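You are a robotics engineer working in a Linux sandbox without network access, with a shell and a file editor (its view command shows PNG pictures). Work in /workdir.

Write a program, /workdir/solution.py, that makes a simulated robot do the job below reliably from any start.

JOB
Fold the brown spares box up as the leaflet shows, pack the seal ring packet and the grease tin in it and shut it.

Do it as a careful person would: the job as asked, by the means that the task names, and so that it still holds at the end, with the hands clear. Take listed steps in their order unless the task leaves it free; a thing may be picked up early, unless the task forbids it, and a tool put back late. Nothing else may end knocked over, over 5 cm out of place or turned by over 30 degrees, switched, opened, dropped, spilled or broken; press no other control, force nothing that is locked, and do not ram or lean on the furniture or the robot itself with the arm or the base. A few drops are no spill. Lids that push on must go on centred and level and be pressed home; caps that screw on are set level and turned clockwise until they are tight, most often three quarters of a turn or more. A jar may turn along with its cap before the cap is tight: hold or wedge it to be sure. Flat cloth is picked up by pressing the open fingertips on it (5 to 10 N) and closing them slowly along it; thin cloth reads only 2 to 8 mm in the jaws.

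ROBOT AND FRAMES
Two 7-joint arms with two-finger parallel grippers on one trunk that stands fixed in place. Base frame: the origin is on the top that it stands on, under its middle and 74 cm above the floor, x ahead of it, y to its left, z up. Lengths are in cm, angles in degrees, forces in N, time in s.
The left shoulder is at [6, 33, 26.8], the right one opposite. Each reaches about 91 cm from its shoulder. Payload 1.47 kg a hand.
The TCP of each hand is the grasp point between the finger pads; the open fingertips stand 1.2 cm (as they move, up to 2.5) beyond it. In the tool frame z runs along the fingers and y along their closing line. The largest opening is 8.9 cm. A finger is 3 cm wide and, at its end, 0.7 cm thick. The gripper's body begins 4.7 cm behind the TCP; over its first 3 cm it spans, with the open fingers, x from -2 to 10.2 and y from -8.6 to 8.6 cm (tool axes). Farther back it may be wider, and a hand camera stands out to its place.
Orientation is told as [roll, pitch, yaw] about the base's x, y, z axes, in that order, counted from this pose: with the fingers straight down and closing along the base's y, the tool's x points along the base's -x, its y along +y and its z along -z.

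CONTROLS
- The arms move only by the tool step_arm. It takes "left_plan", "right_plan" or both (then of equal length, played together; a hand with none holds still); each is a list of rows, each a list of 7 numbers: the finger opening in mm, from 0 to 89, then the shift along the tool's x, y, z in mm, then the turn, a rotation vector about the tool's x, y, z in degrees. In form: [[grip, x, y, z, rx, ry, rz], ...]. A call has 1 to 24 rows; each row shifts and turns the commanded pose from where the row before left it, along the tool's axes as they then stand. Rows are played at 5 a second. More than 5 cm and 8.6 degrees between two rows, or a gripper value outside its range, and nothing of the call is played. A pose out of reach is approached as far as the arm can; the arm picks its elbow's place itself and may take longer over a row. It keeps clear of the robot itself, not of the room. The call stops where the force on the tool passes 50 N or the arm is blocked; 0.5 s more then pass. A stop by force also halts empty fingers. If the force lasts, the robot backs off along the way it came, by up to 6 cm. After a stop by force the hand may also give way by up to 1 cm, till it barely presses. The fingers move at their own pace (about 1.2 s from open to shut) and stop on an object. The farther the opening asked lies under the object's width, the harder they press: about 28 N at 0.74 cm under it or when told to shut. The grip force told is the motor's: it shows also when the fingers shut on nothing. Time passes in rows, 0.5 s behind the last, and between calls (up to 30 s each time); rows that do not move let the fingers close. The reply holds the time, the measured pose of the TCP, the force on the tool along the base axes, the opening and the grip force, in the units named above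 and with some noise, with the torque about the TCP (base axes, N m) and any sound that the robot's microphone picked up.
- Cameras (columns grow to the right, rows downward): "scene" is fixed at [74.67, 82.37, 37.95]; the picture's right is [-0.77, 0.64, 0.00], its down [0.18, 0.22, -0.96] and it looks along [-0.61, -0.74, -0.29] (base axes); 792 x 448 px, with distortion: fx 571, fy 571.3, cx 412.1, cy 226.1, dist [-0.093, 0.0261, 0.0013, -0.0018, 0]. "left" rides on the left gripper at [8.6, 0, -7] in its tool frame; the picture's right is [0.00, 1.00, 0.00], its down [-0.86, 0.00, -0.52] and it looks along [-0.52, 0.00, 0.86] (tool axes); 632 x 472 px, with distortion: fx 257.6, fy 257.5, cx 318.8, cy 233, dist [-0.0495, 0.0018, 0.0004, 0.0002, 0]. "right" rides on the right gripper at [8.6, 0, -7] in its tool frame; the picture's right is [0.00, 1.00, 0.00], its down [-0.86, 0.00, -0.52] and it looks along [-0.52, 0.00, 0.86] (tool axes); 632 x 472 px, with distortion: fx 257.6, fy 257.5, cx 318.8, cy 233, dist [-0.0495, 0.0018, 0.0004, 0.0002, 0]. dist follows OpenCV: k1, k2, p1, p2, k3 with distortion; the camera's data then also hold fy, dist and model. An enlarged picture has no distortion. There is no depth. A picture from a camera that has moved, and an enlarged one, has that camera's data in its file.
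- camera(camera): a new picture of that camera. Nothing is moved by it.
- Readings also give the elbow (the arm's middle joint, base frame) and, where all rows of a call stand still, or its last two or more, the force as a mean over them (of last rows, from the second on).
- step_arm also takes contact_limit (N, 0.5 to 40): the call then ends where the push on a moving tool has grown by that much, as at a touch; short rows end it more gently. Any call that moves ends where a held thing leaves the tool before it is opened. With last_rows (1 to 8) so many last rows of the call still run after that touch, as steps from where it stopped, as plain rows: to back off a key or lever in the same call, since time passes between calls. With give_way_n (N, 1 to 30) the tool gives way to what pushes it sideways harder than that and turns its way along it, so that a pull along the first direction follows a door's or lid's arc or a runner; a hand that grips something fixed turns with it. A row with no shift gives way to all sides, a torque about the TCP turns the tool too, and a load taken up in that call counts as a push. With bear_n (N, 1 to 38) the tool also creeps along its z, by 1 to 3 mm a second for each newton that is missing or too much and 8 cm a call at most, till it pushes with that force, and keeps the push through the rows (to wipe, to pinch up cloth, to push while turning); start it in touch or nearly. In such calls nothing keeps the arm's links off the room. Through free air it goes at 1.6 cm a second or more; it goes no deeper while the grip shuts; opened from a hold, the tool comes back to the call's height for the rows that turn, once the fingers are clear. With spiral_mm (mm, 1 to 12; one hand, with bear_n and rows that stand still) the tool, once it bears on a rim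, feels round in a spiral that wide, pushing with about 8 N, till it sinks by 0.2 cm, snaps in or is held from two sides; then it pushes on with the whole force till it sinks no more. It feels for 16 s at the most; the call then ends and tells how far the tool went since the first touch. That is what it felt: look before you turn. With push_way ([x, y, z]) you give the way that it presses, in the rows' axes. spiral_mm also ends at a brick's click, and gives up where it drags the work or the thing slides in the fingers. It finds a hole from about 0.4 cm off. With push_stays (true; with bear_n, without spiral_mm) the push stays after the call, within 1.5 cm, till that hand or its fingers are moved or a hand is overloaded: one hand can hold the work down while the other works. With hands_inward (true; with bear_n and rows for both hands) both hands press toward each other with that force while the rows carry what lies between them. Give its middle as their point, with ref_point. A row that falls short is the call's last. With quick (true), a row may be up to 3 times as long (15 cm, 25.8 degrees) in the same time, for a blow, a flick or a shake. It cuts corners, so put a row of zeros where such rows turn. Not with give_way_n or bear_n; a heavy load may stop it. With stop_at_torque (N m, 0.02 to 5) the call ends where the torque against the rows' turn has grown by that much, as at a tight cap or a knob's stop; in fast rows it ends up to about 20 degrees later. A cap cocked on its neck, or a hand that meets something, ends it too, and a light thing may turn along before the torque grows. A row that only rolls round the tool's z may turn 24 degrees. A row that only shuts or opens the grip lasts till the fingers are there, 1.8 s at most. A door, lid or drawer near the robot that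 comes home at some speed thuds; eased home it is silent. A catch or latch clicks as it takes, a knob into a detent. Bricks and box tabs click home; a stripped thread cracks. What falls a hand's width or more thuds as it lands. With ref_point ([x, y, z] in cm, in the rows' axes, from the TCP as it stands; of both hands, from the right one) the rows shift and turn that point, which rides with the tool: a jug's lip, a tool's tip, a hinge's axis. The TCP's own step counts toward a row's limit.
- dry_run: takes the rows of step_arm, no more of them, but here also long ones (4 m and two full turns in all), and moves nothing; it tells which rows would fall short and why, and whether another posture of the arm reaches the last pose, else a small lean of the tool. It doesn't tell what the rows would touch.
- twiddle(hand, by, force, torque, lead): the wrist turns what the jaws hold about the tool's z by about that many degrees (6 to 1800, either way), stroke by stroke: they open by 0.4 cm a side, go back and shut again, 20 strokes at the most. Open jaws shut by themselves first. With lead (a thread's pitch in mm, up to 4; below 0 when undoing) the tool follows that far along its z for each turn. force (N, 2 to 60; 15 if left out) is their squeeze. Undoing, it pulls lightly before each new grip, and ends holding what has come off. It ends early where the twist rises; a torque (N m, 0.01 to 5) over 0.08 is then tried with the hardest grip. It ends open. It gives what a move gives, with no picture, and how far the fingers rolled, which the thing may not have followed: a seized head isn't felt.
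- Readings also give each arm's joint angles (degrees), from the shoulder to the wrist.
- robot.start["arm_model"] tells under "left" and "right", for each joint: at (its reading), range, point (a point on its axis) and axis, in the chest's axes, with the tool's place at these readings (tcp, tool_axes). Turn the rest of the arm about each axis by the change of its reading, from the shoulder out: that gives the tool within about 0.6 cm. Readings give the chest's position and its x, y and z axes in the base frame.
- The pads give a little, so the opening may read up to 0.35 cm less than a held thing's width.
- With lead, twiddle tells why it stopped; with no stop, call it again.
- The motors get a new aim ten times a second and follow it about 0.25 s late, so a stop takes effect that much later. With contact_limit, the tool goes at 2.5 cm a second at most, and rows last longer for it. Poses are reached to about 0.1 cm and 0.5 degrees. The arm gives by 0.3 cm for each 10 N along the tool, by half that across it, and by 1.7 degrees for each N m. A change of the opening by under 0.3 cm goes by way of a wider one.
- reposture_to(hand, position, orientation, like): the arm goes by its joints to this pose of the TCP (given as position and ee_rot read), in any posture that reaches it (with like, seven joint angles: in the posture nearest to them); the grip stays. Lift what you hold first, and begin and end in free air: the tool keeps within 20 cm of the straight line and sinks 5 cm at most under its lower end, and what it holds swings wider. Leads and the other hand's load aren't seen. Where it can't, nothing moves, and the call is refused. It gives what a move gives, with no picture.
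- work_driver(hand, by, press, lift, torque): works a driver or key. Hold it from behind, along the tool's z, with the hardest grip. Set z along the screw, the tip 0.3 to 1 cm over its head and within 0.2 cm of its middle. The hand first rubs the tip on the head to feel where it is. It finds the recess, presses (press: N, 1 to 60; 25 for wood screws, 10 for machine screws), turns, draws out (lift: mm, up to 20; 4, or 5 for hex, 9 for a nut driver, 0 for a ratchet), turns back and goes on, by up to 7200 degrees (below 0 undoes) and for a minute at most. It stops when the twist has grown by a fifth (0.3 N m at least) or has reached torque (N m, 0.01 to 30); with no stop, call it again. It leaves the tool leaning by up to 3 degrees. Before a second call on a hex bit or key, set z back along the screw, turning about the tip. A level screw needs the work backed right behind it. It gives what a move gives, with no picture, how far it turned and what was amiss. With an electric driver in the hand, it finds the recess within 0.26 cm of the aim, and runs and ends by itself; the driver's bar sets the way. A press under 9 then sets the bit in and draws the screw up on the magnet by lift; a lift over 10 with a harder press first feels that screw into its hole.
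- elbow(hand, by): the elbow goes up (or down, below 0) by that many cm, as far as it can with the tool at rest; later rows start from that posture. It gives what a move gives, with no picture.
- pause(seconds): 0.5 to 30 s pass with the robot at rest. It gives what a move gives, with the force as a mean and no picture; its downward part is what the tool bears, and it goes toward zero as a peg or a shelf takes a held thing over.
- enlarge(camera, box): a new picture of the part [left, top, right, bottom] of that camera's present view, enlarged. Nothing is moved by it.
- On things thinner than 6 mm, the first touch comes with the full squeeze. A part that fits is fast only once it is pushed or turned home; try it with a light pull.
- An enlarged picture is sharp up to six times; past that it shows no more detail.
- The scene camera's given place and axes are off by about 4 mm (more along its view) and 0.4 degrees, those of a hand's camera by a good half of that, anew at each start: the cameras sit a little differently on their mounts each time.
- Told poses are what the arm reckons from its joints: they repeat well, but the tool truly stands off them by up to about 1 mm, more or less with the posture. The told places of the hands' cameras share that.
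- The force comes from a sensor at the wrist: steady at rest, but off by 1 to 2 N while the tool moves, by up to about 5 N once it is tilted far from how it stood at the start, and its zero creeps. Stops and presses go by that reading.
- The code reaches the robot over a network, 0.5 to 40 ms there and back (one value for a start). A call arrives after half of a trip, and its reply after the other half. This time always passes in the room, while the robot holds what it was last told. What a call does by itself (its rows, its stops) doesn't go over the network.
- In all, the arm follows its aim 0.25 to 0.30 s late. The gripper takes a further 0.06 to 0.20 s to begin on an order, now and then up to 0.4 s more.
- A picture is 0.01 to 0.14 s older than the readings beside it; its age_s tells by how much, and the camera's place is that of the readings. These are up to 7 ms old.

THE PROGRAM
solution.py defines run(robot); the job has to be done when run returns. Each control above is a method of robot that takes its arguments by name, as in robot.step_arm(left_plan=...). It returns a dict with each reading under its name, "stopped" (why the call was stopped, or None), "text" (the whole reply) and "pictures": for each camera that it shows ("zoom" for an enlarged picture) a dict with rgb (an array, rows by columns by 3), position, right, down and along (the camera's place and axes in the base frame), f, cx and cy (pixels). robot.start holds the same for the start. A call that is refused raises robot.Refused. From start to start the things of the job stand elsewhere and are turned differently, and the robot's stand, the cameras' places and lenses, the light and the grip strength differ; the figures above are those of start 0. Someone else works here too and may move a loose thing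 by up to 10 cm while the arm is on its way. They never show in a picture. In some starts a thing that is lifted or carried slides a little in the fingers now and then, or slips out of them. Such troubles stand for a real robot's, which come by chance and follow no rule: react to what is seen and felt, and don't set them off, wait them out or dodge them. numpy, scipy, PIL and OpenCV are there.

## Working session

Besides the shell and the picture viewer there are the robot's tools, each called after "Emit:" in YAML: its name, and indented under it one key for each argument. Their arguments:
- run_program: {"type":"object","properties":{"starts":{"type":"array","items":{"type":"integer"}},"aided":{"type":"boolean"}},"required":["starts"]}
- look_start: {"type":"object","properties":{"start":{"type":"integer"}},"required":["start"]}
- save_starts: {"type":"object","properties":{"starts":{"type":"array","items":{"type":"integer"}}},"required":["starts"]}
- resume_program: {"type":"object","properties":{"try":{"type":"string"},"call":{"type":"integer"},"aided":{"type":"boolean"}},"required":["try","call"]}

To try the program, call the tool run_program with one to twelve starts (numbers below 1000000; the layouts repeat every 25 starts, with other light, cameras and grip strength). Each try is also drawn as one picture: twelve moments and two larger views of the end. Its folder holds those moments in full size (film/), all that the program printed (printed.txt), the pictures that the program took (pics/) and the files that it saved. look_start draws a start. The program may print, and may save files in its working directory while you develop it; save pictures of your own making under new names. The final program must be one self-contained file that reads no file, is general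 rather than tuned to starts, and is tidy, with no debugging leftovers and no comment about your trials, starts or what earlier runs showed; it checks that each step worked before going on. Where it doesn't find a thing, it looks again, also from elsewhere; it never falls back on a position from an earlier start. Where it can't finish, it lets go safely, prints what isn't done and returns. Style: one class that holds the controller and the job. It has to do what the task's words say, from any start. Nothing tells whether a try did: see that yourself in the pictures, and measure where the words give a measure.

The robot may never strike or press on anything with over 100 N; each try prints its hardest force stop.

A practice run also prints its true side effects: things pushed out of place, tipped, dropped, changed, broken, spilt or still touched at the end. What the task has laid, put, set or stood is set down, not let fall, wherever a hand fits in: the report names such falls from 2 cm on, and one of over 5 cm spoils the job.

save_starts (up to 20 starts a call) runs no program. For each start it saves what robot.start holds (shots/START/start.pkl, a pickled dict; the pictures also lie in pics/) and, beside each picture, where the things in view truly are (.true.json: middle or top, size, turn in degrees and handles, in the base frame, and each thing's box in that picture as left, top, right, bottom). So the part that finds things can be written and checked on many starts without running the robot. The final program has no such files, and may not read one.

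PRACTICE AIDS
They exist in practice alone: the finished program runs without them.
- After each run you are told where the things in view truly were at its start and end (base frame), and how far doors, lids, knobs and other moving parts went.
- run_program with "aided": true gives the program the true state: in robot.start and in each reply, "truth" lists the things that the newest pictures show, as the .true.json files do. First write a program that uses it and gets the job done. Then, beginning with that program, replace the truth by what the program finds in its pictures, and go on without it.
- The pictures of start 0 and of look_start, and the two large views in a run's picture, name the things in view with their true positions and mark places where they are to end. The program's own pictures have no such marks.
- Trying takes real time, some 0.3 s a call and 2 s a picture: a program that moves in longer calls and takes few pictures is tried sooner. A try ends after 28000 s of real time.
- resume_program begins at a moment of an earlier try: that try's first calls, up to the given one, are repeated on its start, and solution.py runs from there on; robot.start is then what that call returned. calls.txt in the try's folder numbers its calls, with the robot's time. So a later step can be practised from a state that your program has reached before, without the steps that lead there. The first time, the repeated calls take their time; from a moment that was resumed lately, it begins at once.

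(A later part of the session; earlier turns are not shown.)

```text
truly, at the end (base frame, cm): brown spares box inside top [24.6, 6.2, 0.3], turned -180.0 degrees; brown spares box wall top middle [24.6, 15.7, 5.5], turned to 80.8 degrees (shut 90.0, open 0.0); brown spares box lid middle [24.6, 5.7, 5.1], turned to 93.9 degrees (shut 90.0, open 0.0); brown spares box right lid wing middle [16.1, 5.9, 3.0], turned to 94.5 degrees (shut 90.0, open 0.0); brown spares box right side middle [15.5, 6.3, 2.8], turned to 89.8 degrees (shut 90.0, open 0.0); brown spares box inner wall middle [24.6, 15.3, 3.0], turned to 98.3 degrees (shut 90.0, open 0.0); brown spares box front wall middle [24.6, 16.0, 2.8], turned to 89.5 degrees (shut 90.0, open 0.0); brown spares box lid flap middle [24.6, 14.9, 2.6], turned to 86.0 degrees (shut 90.0, open 0.0); brown spares box back wall middle [24.7, -3.4, 2.8], turned to 88.2 degrees (shut 90.0, open 0.0); brown spares box left lid wing middle [33.3, 6.0, 3.0], turned to 89.6 degrees (shut 90.0, open 0.0); brown spares box left side middle [33.8, 6.4, 2.8], turned to 89.7 degrees (shut 90.0, open 0.0); leaflet middle [47.6, -8.3, 13.3], turned -89.0 degrees
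truly, parts that move: brown spares box left back ear turns from 90 (shut) to 0 (open) degrees: 0 at the start, -27.9 to 167.5 on the way, 93.5 at the end; brown spares box left side turns from 90 (shut) to 0 (open) degrees: 0 at the start, 0 to 146.5 on the way, 89.7 at the end; brown spares box left lid wing turns from 90 (shut) to 0 (open) degrees: 0 at the start, 0 to 161.8 on the way, 89.6 at the end; brown spares box left front ear turns from 90 (shut) to 0 (open) degrees: -0 at the start, -27.9 to 158.1 on the way, 89.6 at the end; brown spares box back wall turns from 90 (shut) to 0 (open) degrees: -0 at the start, -0.3 to 90.6 on the way, 88.2 at the end; brown spares box lid turns from 90 (shut) to 0 (open) degrees: 0 at the start, -2.8 to 93.9 on the way, 93.9 at the end; brown spares box front wall turns from 90 (shut) to 0 (open) degrees: -0 at the start, -0 to 90.5 on the way, 89.5 at the end; brown spares box wall top turns from 90 (shut) to 0 (open) degrees: -0 at the start, -0 to 91.8 on the way, 80.8 at the end
The box is folded, packed and shut.

start 188: the program ran to its end; ended at 1311 s after 767 calls; force stops 1, the hardest at 50 N; side effects: none; picture: runs/095_start188/film.png
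truly, at the start (base frame, cm): brown spares box middle [16.5, -7.0, 0.2], turned 173.0 degrees; seal ring packet middle [2.6, 21.1, 0.9], turned 29.0 degrees; brown spares box inside top [16.5, -7.1, 0.3], turned 173.0 degrees; marker pen middle [45.0, 34.0, 0.9], turned -70.0 degrees; brown spares box left front ear middle [29.8, 3.7, 0.2], turned to -0.0 degrees (shut 90.0, open 0.0); parts bin middle [49.0, 71.0, 6.3], turned -90.0 degrees; leaflet middle [43.6, -19.4, 13.3], turned -95.0 degrees; brown spares box left side middle [28.3, -8.5, 0.2], turned to 0.0 degrees (shut 90.0, open 0.0); brown spares box inner wall middle [18.9, 11.1, 0.2], turned to -0.0 degrees (shut 90.0, open 0.0); brown spares box wall top middle [18.5, 8.2, 0.2], turned to -0.0 degrees (shut 90.0, open 0.0); brown spares box front wall middle [18.1, 5.3, 0.2], turned to -0.0 degrees (shut 90.0, open 0.0); brown spares box left back ear middle [26.7, -20.6, 0.2], turned to 0.0 degrees (shut 90.0, open 0.0)
truly, at the end (base frame, cm): brown spares box middle [22.7, 6.0, 0.2], turned -180.0 degrees; seal ring packet middle [8.3, 28.2, 0.9], turned 35.0 degrees; brown spares box inside top [22.7, 5.8, 0.3], turned -180.0 degrees; grease tin middle [36.9, 36.4, 0.9], turned -9.0 degrees; leaflet middle [43.6, -19.4, 13.3], turned -95.0 degrees; brown spares box left lid wing middle [31.6, -18.4, 2.3], turned to 89.8 degrees (shut 90.0, open 0.0); brown spares box left front ear middle [28.9, 15.4, 2.8], turned to 89.6 degrees (shut 90.0, open 0.0); brown spares box left side middle [31.9, 6.1, 2.8], turned to 89.9 degrees (shut 90.0, open 0.0); brown spares box wall top middle [22.7, 15.3, 5.5], turned to 80.9 degrees (shut 90.0, open 0.0); brown spares box left back ear middle [29.0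, -3.2, 2.8], turned to 90.8 degrees (shut 90.0, open 0.0); brown spares box inner wall middle [22.7, 15.0, 3.0], turned to 98.2 degrees (shut 90.0, open 0.0); brown spares box front wall middle [22.7, 15.7, 2.8], turned to 89.5 degrees (shut 90.0, open 0.0); brown spares box lid middle [22.9, -18.1, 0.3], turned to -2.3 degrees (shut 90.0, open 0.0); brown spares box lid flap middle [23.0, -27.8, 2.3], turned to 75.2 degrees (shut 90.0, open 0.0); brown spares box back wall middle [22.8, -6.3, 0.2], turned to 1.8 degrees (shut 90.0, open 0.0); brown spares box right lid wing middle [14.4, -18.6, 2.3], turned to 95.4 degrees (shut 90.0, open 0.0)
truly, parts that move: brown spares box left front ear turns from 90 (shut) to 0 (open) degrees: -0 at the start, -22 to 152.6 on the way, 89.6 at the end; brown spares box left side turns from 90 (shut) to 0 (open) degrees: 0 at the start, 0 to 144.2 on the way, 89.9 at the end; brown spares box inner wall turns from 90 (shut) to 0 (open) degrees: -0 at the start, -0 to 109.2 on the way, 98.2 at the end; brown spares box wall top turns from 90 (shut) to 0 (open) degrees: -0 at the start, -0 to 95.1 on the way, 80.9 at the end; brown spares box front wall turns from 90 (shut) to 0 (open) degrees: -0 at the start, -0 to 90.5 on the way, 89.5 at the end; brown spares box left back ear turns from 90 (shut) to 0 (open) degrees: 0 at the start, -21.9 to 161.1 on the way, 90.8 at the end; brown spares box back wall turns from 90 (shut) to 0 (open) degrees: -0 at the start, -0.1 to 90.6 on the way, 1.8 at the end; brown spares box left lid wing turns from 90 (shut) to 0 (open) degrees: 0 at the start, 0 to 161.8 on the way, 89.8 at the end
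Trying to pack the seal ring packet: it is nowhere to be seen.
Trying to pack the seal ring packet: it is nowhere to be seen.
Trying to pack the seal ring packet: it is nowhere to be seen.
Trying to pack the seal ring packet: it is nowhere to be seen.
Trying to pack the seal ring packet: it is nowhere to be seen.
Trying to pack the seal ring packet: it is nowhere to be seen.
Stopped: could not pack the seal ring packet. Not done: pack the seal ring packet; pack the grease tin; shut the lid

start 193: the program ran to its end; ended at 1526 s after 879 calls; force stops 0; side effects: none; picture: runs/095_start193/film.png
truly, at the start (base frame, cm): brown spares box middle [15.2, -12.4, 0.2], turned -177.0 degrees; seal ring packet middle [2.4, 15.1, 0.9], turned -104.0 degrees; brown spares box inside top [15.2, -12.5, 0.3], turned -177.0 degrees; grease tin middle [14.4, 15.6, 0.9], turned -158.0 degrees; leaflet middle [44.1, -8.8, 13.3], turned -102.0 degrees; marker pen middle [45.0, 34.0, 0.9], turned -70.0 degrees; brown spares box left back ear middle [27.6, -24.0, 0.2], turned to 0.0 degrees (shut 90.0, open 0.0); brown spares box left side middle [27.0, -11.8, 0.2], turned to 0.0 degrees (shut 90.0, open 0.0); brown spares box left front ear middle [26.4, 0.4, 0.2], turned to -0.0 degrees (shut 90.0, open 0.0); brown spares box left lid wing middle [27.2, -36.3, 0.2], turned to 0.0 degrees (shut 90.0, open 0.0); brown spares box back wall middle [15.8, -24.7, 0.2], turned to -0.0 degrees (shut 90.0, open 0.0); brown spares box inner wall middle [14.3, 5.9, 0.2], turned to -0.0 degrees (shut 90.0, open 0.0); brown spares box lid middle [16.4, -36.5, 0.2], turned to 0.0 degrees (shut 90.0, open 0.0); brown spares box wall top middle [14.4, 2.9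, 0.2], turned to -0.0 degrees (shut 90.0, open 0.0); brown spares box front wall middle [14.6, -0.1, 0.2], turned to -0.0 degrees (shut 90.0, open 0.0)
truly, at the end (base frame, cm): brown spares box inside top [24.3, 8.9, 0.3], turned -171.0 degrees; brown spares box wall top middle [22.8, 18.3, 5.5], turned to 81.3 degrees (shut 90.0, open 0.0); brown spares box lid middle [24.4, 8.5, 5.1], turned to 93.7 degrees (shut 90.0, open 0.0); brown spares box right lid wing middle [15.9, 7.4, 3.0], turned to 94.6 degrees (shut 90.0, open 0.0); brown spares box right side middle [15.2, 7.6, 2.8], turned to 89.8 degrees (shut 90.0, open 0.0); brown spares box inner wall middle [22.8, 18.0, 2.9], turned to 97.8 degrees (shut 90.0, open 0.0); brown spares box front wall middle [22.7, 18.7, 2.8], turned to 89.5 degrees (shut 90.0, open 0.0); brown spares box lid flap middle [22.9, 17.5, 2.6], turned to 86.2 degrees (shut 90.0, open 0.0); leaflet middle [44.3, -8.5, 13.3], turned -102.0 degrees; brown spares box back wall middle [25.9, -0.5, 2.8], turned to 88.3 degrees (shut 90.0, open 0.0); brown spares box left lid wing middle [32.9, 10.2, 3.0], turned to 89.8 degrees (shut 90.0, open 0.0); brown spares box left side middle [33.3, 10.6, 2.8], turned to 89.8 degrees (shut 90.0, open 0.0)
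truly, parts that move: brown spares box left back ear turns from 90 (shut) to 0 (open) degrees: 0 at the start, -22.9 to 166.4 on the way, 94.4 at the end; brown spares box left side turns from 90 (shut) to 0 (open) degrees: 0 at the start, 0 to 144.6 on the way, 89.8 at the end; brown spares box left front ear turns from 90 (shut) to 0 (open) degrees: -0 at the start, -23 to 153.8 on the way, 89.6 at the end; brown spares box left lid wing turns from 90 (shut) to 0 (open) degrees: 0 at the start, 0 to 159.9 on the way, 89.8 at the end; brown spares box back wall turns from 90 (shut) to 0 (open) degrees: -0 at the start, -2.1 to 90.7 on the way, 88.3 at the end; brown spares box inner wall turns from 90 (shut) to 0 (open) degrees: -0 at the start, -0 to 109 on the way, 97.8 at the end; brown spares box lid turns from 90 (shut) to 0 (open) degrees: 0 at the start, -2.6 to 93.8 on the way, 93.7 at the end; brown spares box wall top turns from 90 (shut) to 0 (open) degrees: -0 at the start, -0.2 to 97 on the way, 81.3 at the end
The box is folded, packed and shut.

start 199: the program ran to its end; ended at 1768 s after 980 calls; force stops 3, the hardest at 50 N; side effects: none; picture: runs/095_start199/film.png
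truly, at the start (base frame, cm): brown spares box middle [7.6, 16.8, 0.2], turned -180.0 degrees; seal ring packet middle [-0.6, 46.9, 0.9], turned -115.0 degrees; brown spares box inside top [7.6, 16.6, 0.3], turned -180.0 degrees; grease tin middle [22.7, 45.8, 0.9], turned -28.0 degrees; leaflet middle [36.7, 5.4, 13.3], turned -90.0 degrees; brown spares box left back ear middle [19.4, 4.5, 0.2], turned to 0.0 degrees (shut 90.0, open 0.0); brown spares box left side middle [19.4, 16.8, 0.2], turned to 0.0 degrees (shut 90.0, open 0.0); brown spares box left lid wing middle [18.4, -7.7, 0.2], turned to 0.0 degrees (shut 90.0, open 0.0); brown spares box left front ear middle [19.4, 29.0, 0.2], turned to -0.0 degrees (shut 90.0, open 0.0); brown spares box back wall middle [7.6, 4.4, 0.2], turned to -0.0 degrees (shut 90.0, open 0.0); brown spares box lid middle [7.6, -7.4, 0.2], turned to 0.0 degrees (shut 90.0, open 0.0); marker pen middle [40.0, 59.0, 0.9], turned -70.0 degrees
truly, at the end (base frame, cm): brown spares box middle [14.4, 12.7, 0.2], turned -167.0 degrees; brown spares box inside top [14.5, 12.6, 0.3], turned -167.0 degrees; brown spares box wall top middle [12.3, 21.9, 5.5], turned to 81.5 degrees (shut 90.0, open 0.0); brown spares box left front ear middle [18.4, 23.3, 2.8], turned to 89.6 degrees (shut 90.0, open 0.0); brown spares box left lid wing middle [23.0, 14.3, 3.0], turned to 89.6 degrees (shut 90.0, open 0.0); brown spares box left side middle [23.3, 14.8, 2.8], turned to 89.7 degrees (shut 90.0, open 0.0); brown spares box lid middle [14.6, 12.1, 5.1], turned to 94.2 degrees (shut 90.0, open 0.0); brown spares box inner wall middle [12.4, 21.5, 2.9], turned to 97.6 degrees (shut 90.0, open 0.0); leaflet middle [36.9, 6.0, 13.3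], turned -90.0 degrees; brown spares box front wall middle [12.2, 22.2, 2.8], turned to 89.5 degrees (shut 90.0, open 0.0); brown spares box lid flap middle [12.5, 21.0, 2.6], turned to 85.7 degrees (shut 90.0, open 0.0); brown spares box back wall middle [16.6, 3.2, 2.8], turned to 87.9 degrees (shut 90.0, open 0.0); brown spares box right lid wing middle [6.2, 10.4, 3.0], turned to 94.1 degrees (shut 90.0, open 0.0); brown spares box right side middle [5.5, 10.7, 2.8], turned to 89.8 degrees (shut 90.0, open 0.0)
truly, parts that move: brown spares box left back ear turns from 90 (shut) to 0 (open) degrees: 0 at the start, -19 to 163.2 on the way, 91.1 at the end; brown spares box left side turns from 90 (shut) to 0 (open) degrees: 0 at the start, 0 to 143.2 on the way, 89.7 at the end; brown spares box left lid wing turns from 90 (shut) to 0 (open) degrees: 0 at the start, 0 to 161 on the way, 89.6 at the end; brown spares box left front ear turns from 90 (shut) to 0 (open) degrees: -0 at the start, -19 to 152.8 on the way, 89.6 at the end; brown spares box back wall turns from 90 (shut) to 0 (open) degrees: -0 at the start, -2 to 90.6 on the way, 87.9 at the end; brown spares box lid turns from 90 (shut) to 0 (open) degrees: 0 at the start, -2.9 to 94.2 on the way, 94.2 at the end; brown spares box lid flap turns from 90 (shut) to 0 (open) degrees: 0 at the start, 0 to 127 on the way, 85.7 at the end; brown spares box right lid wing turns from 90 (shut) to 0 (open) degrees: 0 at the start, 0 to 159.7 on the way, 94.1 at the end
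Trying to raise the sides: stopped in row 2 (left hand): the force on the tool passed its limit at 50 N (the readings are from after the stop); the commanded pose is now the measured one.
The box is folded, packed and shut.

start 178: the program ran to its end; ended at 1328 s after 755 calls; force stops 0; side effects: none; picture: runs/095_start178/film.png
truly, at the start (base frame, cm): brown spares box middle [17.4, 13.3, 0.2], turned -10.0 degrees; seal ring packet middle [20.2, -15.1, 0.9], turned -133.0 degrees; brown spares box inside top [17.4, 13.5, 0.3], turned -10.0 degrees; grease tin middle [8.2, -23.6, 0.9], turned 26.0 degrees; brown spares box right side middle [29.0, 11.2, 0.2], turned to 0.0 degrees (shut 90.0, open 0.0); brown spares box right front ear middle [26.8, -0.8, 0.2], turned to -0.0 degrees (shut 90.0, open 0.0); brown spares box right back ear middle [31.2, 23.3, 0.2], turned to 0.0 degrees (shut 90.0, open 0.0); brown spares box front wall middle [15.2, 1.2, 0.2], turned to -0.0 degrees (shut 90.0, open 0.0); brown spares box right lid wing middle [32.4, 35.5, 0.2], turned to 0.0 degrees (shut 90.0, open 0.0); brown spares box wall top middle [14.6, -1.7, 0.2], turned to -0.0 degrees (shut 90.0, open 0.0); brown spares box back wall middle [19.6, 25.5, 0.2], turned to -0.0 degrees (shut 90.0, open 0.0); brown spares box inner wall middle [14.1, -4.6, 0.2], turned to -0.0 degrees (shut 90.0, open 0.0)
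truly, at the end (base frame, cm): brown spares box inside top [25.8, -5.3, 0.3], turned -8.0 degrees; brown spares box wall top middle [24.6, -14.7, 5.5], turned to 81.1 degrees (shut 90.0, open 0.0); brown spares box lid middle [25.9, -4.7, 5.1], turned to 94.3 degrees (shut 90.0, open 0.0); brown spares box inner wall middle [24.6, -14.3, 2.9], turned to 98.0 degrees (shut 90.0, open 0.0); brown spares box front wall middle [24.5, -15.0, 2.8], turned to 89.5 degrees (shut 90.0, open 0.0); brown spares box lid flap middle [24.7, -13.9, 2.6], turned to 85.6 degrees (shut 90.0, open 0.0); brown spares box left lid wing middle [17.4, -3.9, 3.0], turned to 94.3 degrees (shut 90.0, open 0.0); brown spares box left side middle [16.7, -4.2, 2.8], turned to 89.6 degrees (shut 90.0, open 0.0); brown spares box right lid wing middle [34.5, -6.1, 3.0], turned to 90.2 degrees (shut 90.0, open 0.0); brown spares box right side middle [34.9, -6.6, 2.8], turned to 89.6 degrees (shut 90.0, open 0.0); brown spares box back wall middle [27.1, 4.3, 2.8], turned to 87.8 degrees (shut 90.0, open 0.0)
truly, parts that move: brown spares box right side turns from 90 (shut) to 0 (open) degrees: 0 at the start, 0 to 143.3 on the way, 89.6 at the end; brown spares box right front ear turns from 90 (shut) to 0 (open) degrees: -0 at the start, -19.5 to 146.4 on the way, 89.6 at the end; brown spares box right back ear turns from 90 (shut) to 0 (open) degrees: 0 at the start, -19.4 to 165.8 on the way, 90 at the end; brown spares box front wall turns from 90 (shut) to 0 (open) degrees: -0 at the start, -0.7 to 90.5 on the way, 89.5 at the end; brown spares box right lid wing turns from 90 (shut) to 0 (open) degrees: 0 at the start, 0 to 160.2 on the way, 90.2 at the end; brown spares box wall top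 turns from 90 (shut) to 0 (open) degrees: -0 at the start, -0.1 to 96.4 on the way, 81.1 at the end; brown spares box back wall turns from 90 (shut) to 0 (open) degrees: -0 at the start, -2.1 to 90.6 on the way, 87.8 at the end; brown spares box inner wall turns from 90 (shut) to 0 (open) degrees: -0 at the start, -0 to 108.9 on the way, 98 at the end
The box is folded, packed and shut.

start 189: the program ran to its end; ended at 1315 s after 742 calls; force stops 0; side effects: none; picture: runs/095_start189/film.png
truly, at the start (base frame, cm): brown spares box middle [19.7, 12.4, 0.2], turned -8.0 degrees; seal ring packet middle [22.8, -27.3, 0.9], turned -96.0 degrees; brown spares box inside top [19.7, 12.5, 0.3], turned -8.0 degrees; grease tin middle [15.0, -13.9, 0.9], turned -146.0 degrees; brown spares box right side middle [31.4, 10.7, 0.2], turned to -0.0 degrees (shut 90.0, open 0.0); brown spares box right front ear middle [29.6, -1.4, 0.2], turned to -0.0 degrees (shut 90.0, open 0.0); brown spares box right back ear middle [33.1, 22.8, 0.2], turned to 0.0 degrees (shut 90.0, open 0.0); brown spares box front wall middle [17.9, 0.2, 0.2], turned to -0.0 degrees (shut 90.0, open 0.0); brown spares box wall top middle [17.5, -2.8, 0.2], turned to -0.0 degrees (shut 90.0, open 0.0); brown spares box back wall middle [21.4, 24.6, 0.2], turned to -0.0 degrees (shut 90.0, open 0.0); brown spares box inner wall middle [17.0, -5.7, 0.2], turned to -0.0 degrees (shut 90.0, open 0.0); brown spares box right lid wing middle [33.9, 35.0, 0.2], turned to 0.0 degrees (shut 90.0, open 0.0); brown spares box left side middle [8.0, 14.1, 0.2], turned to 0.0 degrees (shut 90.0, open 0.0); brown spares box lid middle [23.1, 36.3, 0.2], turned to 0.0 degrees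 (shut 90.0, open 0.0); brown spares box left front ear middle [6.2, 2.0, 0.2], turned to -0.0 degrees (shut 90.0, open 0.0)
truly, at the end (base frame, cm): brown spares box inside top [25.6, -3.0, 0.3], turned -2.0 degrees; brown spares box wall top middle [25.2, -12.5, 5.5], turned to 80.8 degrees (shut 90.0, open 0.0); brown spares box lid middle [25.6, -2.4, 5.3], turned to 93.2 degrees (shut 90.0, open 0.0); brown spares box lid flap middle [25.2, -11.6, 3.0], turned to 86.7 degrees (shut 90.0, open 0.0); brown spares box inner wall middle [25.2, -12.1, 3.0], turned to 98.4 degrees (shut 90.0, open 0.0); brown spares box front wall middle [25.2, -12.8, 2.8], turned to 89.5 degrees (shut 90.0, open 0.0); brown spares box left lid wing middle [17.1, -2.4, 3.2], turned to 94.3 degrees (shut 90.0, open 0.0); brown spares box left side middle [16.4, -2.7, 2.8], turned to 89.5 degrees (shut 90.0, open 0.0); brown spares box back wall middle [26.0, 6.6, 2.8], turned to 87.7 degrees (shut 90.0, open 0.0); brown spares box right lid wing middle [34.3, -3.1, 3.2], turned to 89.7 degrees (shut 90.0, open 0.0); brown spares box right side middle [34.8, -3.5, 2.8], turned to 89.7 degrees (shut 90.0, open 0.0)
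truly, parts that move: brown spares box right side turns from 90 (shut) to 0 (open) degrees: -0 at the start, -0 to 144.8 on the way, 89.7 at the end; brown spares box right front ear turns from 90 (shut) to 0 (open) degrees: -0 at the start, -23.5 to 145.9 on the way, 89.6 at the end; brown spares box right back ear turns from 90 (shut) to 0 (open) degrees: 0 at the start, -23.5 to 163.1 on the way, 90.2 at the end; brown spares box front wall turns from 90 (shut) to 0 (open) degrees: -0 at the start, -0 to 90.5 on the way, 89.5 at the end; brown spares box wall top turns from 90 (shut) to 0 (open) degrees: -0 at the start, -0.1 to 97.2 on the way, 80.8 at the end; brown spares box back wall turns from 90 (shut) to 0 (open) degrees: -0 at the start, -2.3 to 90.5 on the way, 87.7 at the end; brown spares box inner wall turns from 90 (shut) to 0 (open) degrees: -0 at the start, -0.1 to 108.7 on the way, 98.4 at the end; brown spares box right lid wing turns from 90 (shut) to 0 (open) degrees: 0 at the start, 0 to 161.5 on the way, 89.7 at the end
The box is folded, packed and shut.
```

```bash
cd /workdir && cp -r src /tmp/src095 && cp solution.py /tmp/final095.py && ls runs | tail -15 && cat runs/095_start188/printed.txt | head -80 && wc -l src/*
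```

```text
092_start190
093_start190
094_start190
095_start178
095_start180
095_start184
095_start188
095_start189
095_start193
095_start195
095_start197
095_start198
095_start199
095_start215
095_start240
Trying to pack the seal ring packet: it is nowhere to be seen.
Trying to pack the seal ring packet: it is nowhere to be seen.
Trying to pack the seal ring packet: it is nowhere to be seen.
Trying to pack the seal ring packet: it is nowhere to be seen.
Trying to pack the seal ring packet: it is nowhere to be seen.
Trying to pack the seal ring packet: it is nowhere to be seen.
Stopped: could not pack the seal ring packet. Not done: pack the seal ring packet; pack the grease tin; shut the lid
  312 src/a_geo.py
   97 src/b_arm.py
  169 src/c_mov.py
  181 src/d_plan.py
  242 src/e_vis.py
  307 src/f_fold.py
  245 src/g_pack.py
  112 src/h_job.py
 1665 total
```

```bash
cd /workdir && wc -l runs/095_start188/calls.txt && cut -c1-150 runs/095_start188/calls.txt | tail -150 | awk 'NR%1==0' | head -150 | cut -c1-90; ls runs/095_start188
```

```text
766 runs/095_start188/calls.txt
617 1120.9 s camera
618 1121.0 s camera
619 1122.5 s step_arm
620 1123.8 s step_arm
621 1124.8 s step_arm
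622 1126.0 s step_arm
623 1127.0 s step_arm
624 1128.0 s step_arm
625 1128.8 s step_arm
626 1129.6 s step_arm
627 1130.4 s step_arm
628 1131.2 s step_arm
629 1135.4 s step_arm
630 1139.2 s step_arm
631 1143.7 s pause
632 1145.9 s step_arm
633 1147.3 s step_arm
634 1149.9 s step_arm
635 1152.0 s step_arm
636 1154.8 s reposture_to
637 1156.0 s reposture_to
638 1156.8 s reposture_to
639 1158.2 s reposture_to
640 1158.2 s camera
641 1158.3 s camera
642 1162.6 s reposture_to
643 1163.9 s reposture_to
644 1163.9 s camera
645 1164.0 s camera
646 1165.7 s reposture_to
647 1167.2 s reposture_to
648 1167.2 s camera
649 1167.3 s camera
650 1169.1 s reposture_to
651 1169.9 s reposture_to
652 1171.1 s reposture_to
653 1172.2 s reposture_to
654 1172.2 s camera
655 1172.3 s camera
656 1174.9 s reposture_to
657 1176.5 s reposture_to
658 1176.5 s camera
659 1176.6 s camera
660 1178.3 s reposture_to
661 1179.5 s reposture_to
662 1179.6 s camera
663 1179.6 s camera
664 1184.7 s reposture_to
665 1188.9 s reposture_to
666 1188.9 s camera
667 1189.0 s camera
668 1192.2 s reposture_to
669 1193.5 s reposture_to
670 1193.5 s camera
671 1193.6 s camera
672 1195.0 s reposture_to
673 1196.1 s reposture_to
674 1196.1 s camera
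675 1196.2 s camera
676 1199.3 s reposture_to
677 1200.3 s reposture_to
678 1202.2 s reposture_to
679 1202.3 s camera
680 1202.3 s camera
681 1204.3 s reposture_to
682 1205.7 s reposture_to
683 1205.7 s camera
684 1205.8 s camera
685 1210.0 s reposture_to
686 1214.2 s reposture_to
687 1214.3 s camera
688 1214.4 s camera
689 1219.6 s reposture_to
690 1221.7 s reposture_to
691 1221.7 s camera
692 1221.8 s camera
693 1227.5 s reposture_to
694 1228.3 s reposture_to
695 1230.5 s reposture_to
696 1231.6 s reposture_to
697 1231.6 s camera
698 1231.7 s camera
699 1235.0 s reposture_to
700 1237.4 s reposture_to
701 1237.4 s camera
702 1237.5 s camera
703 1239.5 s reposture_to
704 1240.5 s reposture_to
705 1240.5 s camera
706 1240.6 s camera
707 1242.9 s reposture_to
708 1247.3 s reposture_to
709 1247.4 s camera
710 1247.5 s camera
711 1251.8 s reposture_to
712 1253.3 s reposture_to
713 1253.4 s camera
714 1253.5 s camera
715 1255.0 s reposture_to
716 1256.1 s reposture_to
717 1256.1 s camera
718 1256.2 s camera
719 1258.2 s reposture_to
720 1259.9 s reposture_to
721 1259.9 s camera
722 1260.0 s camera
723 1262.1 s reposture_to
724 1264.0 s reposture_to
725 1264.0 s camera
726 1264.0 s camera
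727 1265.7 s reposture_to
728 1270.2 s reposture_to
729 1270.2 s camera
730 1270.2 s camera
731 1274.2 s reposture_to
732 1276.3 s reposture_to
733 1276.3 s camera
734 1276.4 s camera
735 1277.7 s reposture_to
736 1278.8 s reposture_to
737 1278.8 s camera
738 1278.9 s camera
739 1280.8 s reposture_to
740 1283.2 s reposture_to
741 1283.2 s camera
742 1283.3 s camera
743 1284.9 s reposture_to
744 1286.0 s reposture_to
745 1286.0 s camera
746 1286.1 s camera
747 1291.3 s reposture_to
748 1295.8 s reposture_to
749 1295.8 s camera
750 1295.9 s camera
751 1297.7 s reposture_to
752 1299.8 s reposture_to
753 1299.9 s camera
754 1300.0 s camera
755 1301.3 s reposture_to
756 1302.5 s reposture_to
757 1302.5 s camera
758 1302.6 s camera
759 1304.5 s reposture_to
760 1307.0 s reposture_to
761 1307.1 s camera
762 1307.2 s camera
763 1309.5 s reposture_to
764 1311.0 s reposture_to
765 1311.0 s camera
766 1311.1 s camera
calls.txt
film
film.png
pics
printed.txt
solution.py
```

```bash
cd /workdir && cat src/e_vis.py src/h_job.py
```

```text
    # ---- Moving the leaflet ----

    def setback(self):
        """How the leaflet should be shifted and turned, if it leaves the blank no room and the table lets it go back."""
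        if self.leaflet is None or sin(self.leaflet[2]) > 0 or self.is_shut():
            return 0 * X
        x, y = placed(points_on(LEAFLET_FOOT), self.leaflet).T
        back = min(WORK_DEPTH + 8, GRID[self.table][:, 0].max() - LEAFLET_FOOT[:, 1].max() - 1.5) - self.leaflet[0]
        return np.array([max(back, 0), 0, 270 - self.leaflet[2]]) * ((x < WORK_DEPTH) & (abs(y) < 27)).any()

    def shift_leaflet(self, by):
        """Takes the leaflet's stand between both hands, and slides and turns it."""
        def beside(side, yaw, lean, out):
            tips = np.r_[placed(np.array([(out * side, 1.5)]), self.leaflet)[0], 2]
            return self.local(tool(tips, self.leaflet[2] + yaw, lean * side * along))

        def carried(pose, share):
            (p, R, opening), turning = self.world(pose), turn(Z, by[2] * share)
            return self.local(Pose(foot + by * (share, share, 0) + turning @ (p - foot), turning @ R, opening))

        foot, along = self.leaflet * (1, 1, 0), turn(Z, self.leaflet[2])[:, 0]
        parts = yield [[Way(-side * along, [beside(side, yaw, lean, 23.7), carried(beside(side, yaw, lean, 29.7), 1)])
                        for lean in (20, 30) for yaw in (-90, 90)] for side in (1, -1)]
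        inward = {part.hand: part.style @ self.frame(self.place)[0] for part in parts}
        if not self.move({hand: [shifted(self.here(hand), 3 * way)] for hand, way in inward.items()}, .15, contact_limit=3):
            raise RuntimeError('the stand was not felt')
        if self.leaflet_home is None:
            self.leaflet_home = self.leaflet
        self.nudge(inward, 4, 19, 1.2)
        self.move({hand: [carried(self.here(hand), k / 4) for k in range(1, 5)] for hand in HANDS}, contact_limit=10)
        self.leaflet = self.leaflet + by
        self.move({hand: [shifted(self.here(hand), -2.5 * way)] for hand, way in inward.items()}, 1)

    def out_of_the_way(self):
        """The nearest place of the shut box that leaves room to put the leaflet back."""
        if self.leaflet_home is None:
            return self.place
        places = self.place + sorted(product(range(-15, 1), range(-15, 16, 3), [0]), key=length)
        off_stand = distance_to(covered([placed(LEAFLET_FOOT, self.leaflet_home)]))
        room = off_stand[cells(self.lying(self.box_points(), places))].min(1)
        return places[np.minimum(room, self.card_off_posts(places)).clip(max=2).argmax()]

    def make_way(self):
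        """Draws the shut box out of the leaflet's way."""
        place, poses = self.out_of_the_way(), [tool(Z * (RIM - .2), yaw) for yaw in range(0, 360, 90)]
        yield from self.draw([Way(None, [pose, self.moved(pose, place)]) for pose in poses], 5)
        self.place = place

    # ---- Seeing ----

    def picture(self, hand):
        """A hand camera's view: per pixel, the evidence for card, table and each item, and none where the robot is."""
        shot = self.robot.camera(camera=hand)['pictures'][hand]
        view = SimpleNamespace(position=np.array(shot['position']), mount=self.mount[hand],
                               axes=np.array([shot['right'], shot['down'], shot['along']]),
                               focus=np.array([shot['f'], shot.get('fy', shot['f'])]),
                               centre=np.array([shot['cx'], shot['cy']]), seen=np.ones(shot['rgb'].shape[:2], bool))
        log = np.log(cv2.GaussianBlur(shot['rgb'].astype('f'), (0, 0), .8) + 4)
        log -= self.white.setdefault(hand, white_of(log))
        lens = np.r_[np.c_[np.diag(view.focus), view.centre], [Z]]
        red, green, blue = cv2.split(cv2.undistort(log, lens, np.array(shot.get('dist', np.zeros(5)), float)))
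        warmth, greenness, window = red - blue, green - (red + blue) / 2, np.ones((7, 7))
        warm, cold = np.minimum(cv2.dilate(warmth, window), .48), cv2.erode(warmth, window)
        card = np.clip((warmth - np.minimum((warm + cold) / 2, .31)) / np.maximum((warm - cold) / 2, .08), -1, 1)
        card[(warm < .34) | (green < -1.6) | (abs(greenness - .07) > .13)] = -1
        table = (abs(warmth + .39) < .2) & (abs(greenness) < .075) & (green > -1.6)
        greenish = (greenness > np.where(green > -1.6, .04, .2)) & (warmth < .15) & ~table
        tin = ndimage.binary_dilation(greenish & (greenness > .11), iterations=40, mask=greenish)  # its lid may glare
        coloured = table | tin | (card > 0) | (warm > .34) & (cold < -.2)
        clear = silhouette(view, self.robot_discs(view)) == 0
        clear[405:] = False
        view.seen = clear | coloured
        paper = ~coloured & (green > -.6)
        rays = at_height((np.indices(paper.shape[::-1]).T - view.centre) / view.focus, 1) @ view.axes
        steep = rays[..., 2] < -sin(33) * length(rays)  # seen at a slant, thin things look as broad as the packet
        evidence = {'card': card, 'table': table * 2. - 1, 'grease tin': tin * 2. - 1,
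                    'seal ring packet': (paper - 1. * coloured) * steep, 'leaflet': (paper - 1. * table) * clear}
        view.evidence = {kind: (values * view.seen).astype('f') for kind, values in evidence.items()}
        return self.without_leaflet(view)

    def robot_discs(self, view):
        """The outlines of the robot's balls and feet as a camera sees them."""
        discs = [slab(ring(FLANGE + .5, 16) + self.arm[hand].foot, 1.5) for hand in HANDS]
        for *centre, radius in np.concatenate([POLE_BALLS] + [self.body(hand, radii=RADII) for hand in HANDS]):
            ray, radius = centre - view.position, radius + .7
            if length(ray) > radius + 1 and ray @ view.axes[2] > .25 * length(ray):
                across = np.linalg.svd(ray[None])[2][1:]
                discs.append(centre + ring(radius / np.sqrt(1 - (radius / length(ray)) ** 2), 12) @ across)
        return discs

    def without_leaflet(self, view):
        """The view without the misleading evidence of the leaflet's paper and drawings."""
        if self.leaflet is not None:
            board = silhouette(view, [at_height(placed(LEAFLET, self.leaflet), LEAFLET[:, 1] * LEAFLET_SLOPE)]) > 0
            patches, _ = ndimage.label(view.evidence['card'] > 0)
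            view.evidence['card'][board & ~np.isin(patches, patches[~board])] = -1
            view.evidence['seal ring packet'][board] = view.evidence['table'][board] = 0
        return view

    def follow_leaflet(self, views):
        """Finds the leaflet anew if its paper clearly meets the table elsewhere now. Returns the views without it."""
        if self.leaflet is not None:
            paper, points = from_above(views, 'leaflet', 0) * self.table, points_on(band(-2.6, 2.6, 24.6, 24.6))
            shifts = np.array(list(product(range(-11, 12), range(-11, 12), range(-12, 13, 2))))
            behind, ahead = (paper[cells(placed(np.c_[-20:21, np.full(41, v)], self.leaflet + shifts))] for v in (1, -1))
            shifts = shifts[(((behind > 0) & (ahead < 0)).sum(1) > 15) | ~shifts.any(1)]
            expected = np.where((points[:, 1] > 0) & (abs(points[:, 0]) < 21), 1, -1)
            agreement = np.minimum(paper[cells(placed(points, self.leaflet + shifts))] * expected, .05).sum(1)
            self.leaflet = self.leaflet + shifts[(agreement - abs(shifts) @ (.7, .7, .5) - 8 * shifts.any(1)).argmax()]
        return [self.without_leaflet(view) for view in views]

    def look(self, yaws=(0, 180), places=(-7, 22), height=29, pitch=15):
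        """Brings both hand cameras over the box, or over places along it, and returns their views."""
        out = max(0, 21 - self.place[0])
        self.engage([[Way(yaw, [tool(np.array([out + u - 6.5 * cos(yaw), v, height]), yaw, (-pitch * cos(yaw), 0), 89)])
                      for u in offsets for yaw in yaws] for v, offsets in zip(places, ((-2, 3, 8), (3, 8)))])
        return [self.picture(hand) for hand in HANDS]

    def box_solids(self, place, angles):
        frames, (axes, origin) = panel_frames(angles), self.frame(place)
        return [(slab(panel.outline, CARD) @ frames[name][0].T + frames[name][1]) @ axes.T + origin
                for name, panel in PANELS.items()]

    def fit_box(self, views, creases):
        """The box's place, its lean and the angles of the named creases that fit the views best.

        What the views don't show stays as it is expected."""
        creases = dict.fromkeys(SEESAW * ('back wall' in self.creased) + creases)
        start = np.r_[self.place, [self.angle[name] for name in creases]]
        steps, least = np.r_[1, 1, 2, np.full(len(creases), 8)], [-60 * name.endswith(' ear') for name in creases]

        def state(values):
            return values[:3], {**self.angle, **dict(zip(creases, np.clip(values[3:], least, 130)))}

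        def score(values):
            return support(views, 'card', self.box_solids(*state(values))) - 15 * abs((values - start) / steps).sum()

        values = np.r_[climb(lambda first: score(np.r_[first, start[3:]]), start[:3], steps[:3], 1), start[3:]]
        span = min(2, len(creases))
        for k in range(len(creases) - span + 1):
            values = max([values] + [np.r_[values[:3 + k], angles, values[3 + k + span:]] for angles in
                                     product(*(range(low, 105, 15) for low in least[k:k + span]))], key=score)
        return state(climb(score, values, steps, 4))

    def share_of(self, views, kind):
        """The share of the box's expected outline in which `kind` is seen."""
        solids = self.box_solids(self.place, self.angle)
        inside = np.concatenate([view.evidence[kind][silhouette(view, solids) > 0] for view in views])
        return inside.clip(0).sum() / (abs(inside).sum() + 300)

    def survey(self):
        """Finds the blank, the table and the leaflet; the blank seen from two sides shows how the cameras sit."""
        for height in (34, 42):
            views = self.look((180,), (-20, 20), height, 35) + self.look((0,), (-20, 20), height)
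            outlines = [panel.outline for panel in PANELS.values()]
            share, place = best_match(from_above(views, 'card', CARD), outlines, [], range(-90, 270, 5))
            if share > .6:
                break
        else:
            raise RuntimeError('no flat box blank is in sight')

        def score(values):
            self.mount['left'][:], self.mount['right'][:] = values[3:6], values[6:]
            solids = self.box_solids(values[:3], self.angle)
            return support(views, 'card', solids) - 100 * (values[3:] ** 2).sum()

        values = climb(score, np.r_[place, np.zeros(6)], np.r_[.4, .4, 1, np.full(6, .2)], 3)
        score(values)
        self.place, self.mirror = values[:3], np.sign(cos(values[2]))
        blank = covered(self.box_solids(self.place, self.angle))
        bare = from_above(views, 'table', 0)
        table = ndimage.binary_opening(bare > 0, iterations=3)
        patches, _ = ndimage.label(table | ndimage.binary_dilation(blank, iterations=4))
        top = GRID[table & (patches == patches[cells(self.place)])]
        self.table = ((GRID >= top.min(0)) & (GRID <= top.max(0))).all(-1)
        paper = np.where(ndimage.binary_dilation(blank), -1, -bare) * self.table
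        share, place = best_match(paper, [band(0, 3, 21, 21)], [band(-2, 3, 26, 26)], range(0, 360, 2))
        self.leaflet = place if share > .25 else None
        self.find_items(self.follow_leaflet(views))
        items = covered([placed(ITEMS[name] * 1.6, place) for name, place in self.items.items() if place is not None])
        things, _ = ndimage.label(~(table | ndimage.binary_dilation(blank, iterations=3) | items))
        self.bare = (things == 0) | (np.bincount(things.ravel())[things] < 20)
        y = GRID[..., 1]
        beside = self.table.any(1, keepdims=True) & (abs(y) > 40)
        ends = self.table & ((y < min(top[:, 1].min() + 13, -50)) | (y > max(top[:, 1].max() - 13, 50)))
        taken = ~self.bare & ((from_above(views, 'table', 0) < 0) & beside | ends)
        on_table, off_table = (ndimage.binary_dilation(ndimage.binary_erosion(taken & part, iterations=7), iterations=17,
                                                       mask=~self.bare) for part in (self.table, ~self.table))
        self.clutter = np.where(on_table, 34, 15 * off_table)

    def inspect(self, creases):
        """Measures where the box and the items are, how the box leans and how far the named creases are folded."""
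        for height in (29, 40, 34):
            self.retreat()
            with suppress(RuntimeError, self.robot.Refused):
                views = self.follow_leaflet(self.look(height=height))
                self.place, self.angle = self.fit_box(views, creases)
                if self.share_of(views, 'card') > .86:
                    break
        else:
            raise RuntimeError('the box is not in sight')
        if not self.is_shut():
            self.find_items(views)

    def find_item(self, views, name):
        """The item's place in these views, or None."""
        outline = ITEMS[name]
        turns = range(0, 180, 10) if len(outline) == 4 else [0]
        evidence = from_above(views, name, ITEM_HEIGHT) * self.table
        share, place = best_match(evidence, [outline], [outline * 1.4], turns)
        if share < .6:
            return None
        return climb(lambda at: support(views, name, [slab(placed(outline, at), ITEM_HEIGHT)]), place, (.4, .4, 4), 3)

    def find_items(self, views):
        """Notes where the items are seen. One that may be hidden keeps its place, unless bare table is seen there.

        While one may lie hidden in the tray, what looks like it elsewhere is taken for something else."""
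        for view, name in product(views, ITEMS):
            hidden = silhouette(view, self.box_solids(self.place, self.angle)[1:]) > 0
            view.evidence[name][hidden & (view.evidence[name] < 0)] = 0
        for name, before in self.items.items():
            place, there = self.find_item(views, name), before is not None and covered([placed(ITEMS[name], before)])
            if self.in_tray(before) and not self.in_tray(place) and from_above(views, name, ITEM_HEIGHT)[there].mean() > -.3:
                continue
            if place is not None:
                self.items[name] = place
                self.packed = self.packed | {name} if self.in_tray(place) else self.packed - {name}
            elif before is not None and name not in self.packed and from_above(views, 'table', 0)[there].mean() > .4:
                self.items[name] = None

    def undisturbed(self, step, tolerance):
        """Whether a glance shows the box, and the item to be taken, where they were; if not, they are found anew."""
        views, before = [self.picture(hand) for hand in HANDS], self.items.get(step.item)
        if self.share_of(views, 'table') > tolerance:
            self.inspect(step.creases)
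            return False
        if not step.item:
            return True
        self.find_items(views)
        return not step.done() and self.items[step.item] is not None and length((self.items[step.item] - before)[:2]) < .7

    # ---- The job ----

    def folded(self, names, angle):
        return all(self.angle[name] > angle for name in names)

    def is_shut(self):
        return self.angle['back wall'] + self.angle['lid'] > 175

    def lies_open(self):
        """Whether the lid lies flat enough for what is still to be done to its wings."""
        return self.creased >= set(WINGS) or sum(map(self.angle.get, SPINE)) < (20 if self.folded(WINGS, 33) else 5)

    def stowed(self, name):
        return name in self.packed - self.slipped

    def stands(self, name, angle):
        """Whether a panel's crease is set. A side whose ears are in can't be bent any farther."""
        return name in self.creased and self.angle[name] > angle or any(PANELS[ear].parent == name for ear in self.creased)

    def steps(self):
        """The leaflet's steps, with the packing before the last one."""
        def raising(label, names):
            return Step(f'raise the {label}', partial(self.folded, names, 33), partial(self.raise_pair, names), names)

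        def setting(name, action, angle, least, *also):
            return Step(f'fold the {name}', partial(self.stands, name, least), partial(action, name, angle), (name, *also))

        return [
            Step('set the leaflet back', lambda: length(self.setback()) < 3, lambda: self.shift_leaflet(self.setback())),
            raising('sides', SIDES),
            *(setting(name, self.overfold, 150, 68) for name in SIDES),
            *(setting(name, self.fold_ear, 153, 76, PANELS[name].parent) for name in FRONT_EARS),
            *(setting(name, self.fold_ear, 165, 80, PANELS[name].parent) for name in BACK_EARS),
            Step('square the sides', lambda: self.squared, self.square_sides, SIDES),
            Step('roll the front wall over', partial(self.folded, FRONT[:1], 70), self.roll_front, FRONT + SIDES),
            Step('lock the front wall', lambda: self.locked, self.lock_front, FRONT[:1]),
            Step('fold the back wall up', lambda: 'back wall' in self.creased, self.raise_back, SEESAW),
            Step('lay the lid open', self.lies_open, self.lay_open, SEESAW),
            raising('wings', WINGS),
            *(setting(name, self.overfold, 161, 75) for name in WINGS),
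            setting('flap', self.fold_flap, 129, 45),
            *(Step(f'pack the {name}', partial(self.stowed, name),
                   partial(self.carry, name, partial(self.free_spots, name)), item=name) for name in ITEMS),
            Step('shut the lid', self.is_shut, self.shut, ('lid',)),
            Step('make way for the leaflet', lambda: length(self.out_of_the_way() - self.place) < 1.5, self.make_way),
            Step('put the leaflet back',
                 lambda: self.leaflet_home is None or length((self.leaflet_home - self.leaflet)[:2]) < 2.5,
                 lambda: self.shift_leaflet(self.leaflet_home - self.leaflet))]

    def prepare(self, action):
        """Plans an action. Returns the room for it, the action as it waits for its parts, its roles and the parts."""
        roles = next(action)
        room, parts = self.plan(roles)
        return room, action, roles, parts

    def attempt(self, step, may_move):
        """Gets ready for a step, makes sure that nothing has been moved meanwhile, and carries it out."""
        for tolerance in .05, .05, .12, .2, .4, .6:
            if step.item:
                self.search(step.item)
            if step.done():
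                return
            self.map_room([step.item])
            room, action, roles, parts = self.prepare(step.action())
            if step.item and self.cramped(step.item, room):
                drawing = self.prepare(self.draw_out(step.item))
                if drawing[0] > min(room, 0):
                    room, action, roles, parts = drawing
            if may_move and not self.well_placed(self.place, step.creases):
                room = -9
            if may_move and room < ENOUGH and self.angle['back wall'] < 45:
                may_move, place = False, self.better_place(step, room)
                if place is not None:
                    self.move_box(place)
                    continue
            parts = self.engage(roles, parts)
            if self.undisturbed(step, tolerance) and self.descend(parts, step) and self.undisturbed(step, tolerance):
                with suppress(StopIteration):
                    action.send(parts)
                return
            self.retreat()
        raise RuntimeError('things are not where they were seen')

    def work(self, steps, most):
        """Attempts the first step that the pictures don't show as done, till none is left."""
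        tries = Counter()
        while step := next((step for step in steps if not step.done()), None):
            if tries[step.label] == most:
                raise RuntimeError(f'could not {step.label}')
            if not tries[step.label]:
                self.tried = []
            tries[step.label] += 1
            try:
                self.attempt(step, step.creases and tries[step.label] <= 2)
            except (RuntimeError, self.robot.Refused) as trouble:
                print(f'Trying to {step.label}: {trouble}.')
            self.inspect(step.creases)

    def run(self):
        steps = self.steps()
        try:
            self.retreat()
            self.survey()
            self.work(steps, 6)
            print('The box is folded, packed and shut.')
        except (RuntimeError, self.robot.Refused) as trouble:
            self.retreat()
            print(f'Stopped: {trouble}. Not done:', '; '.join(step.label for step in steps if not step.done()))


def run(robot):
    BoxPacker(robot).run()
```

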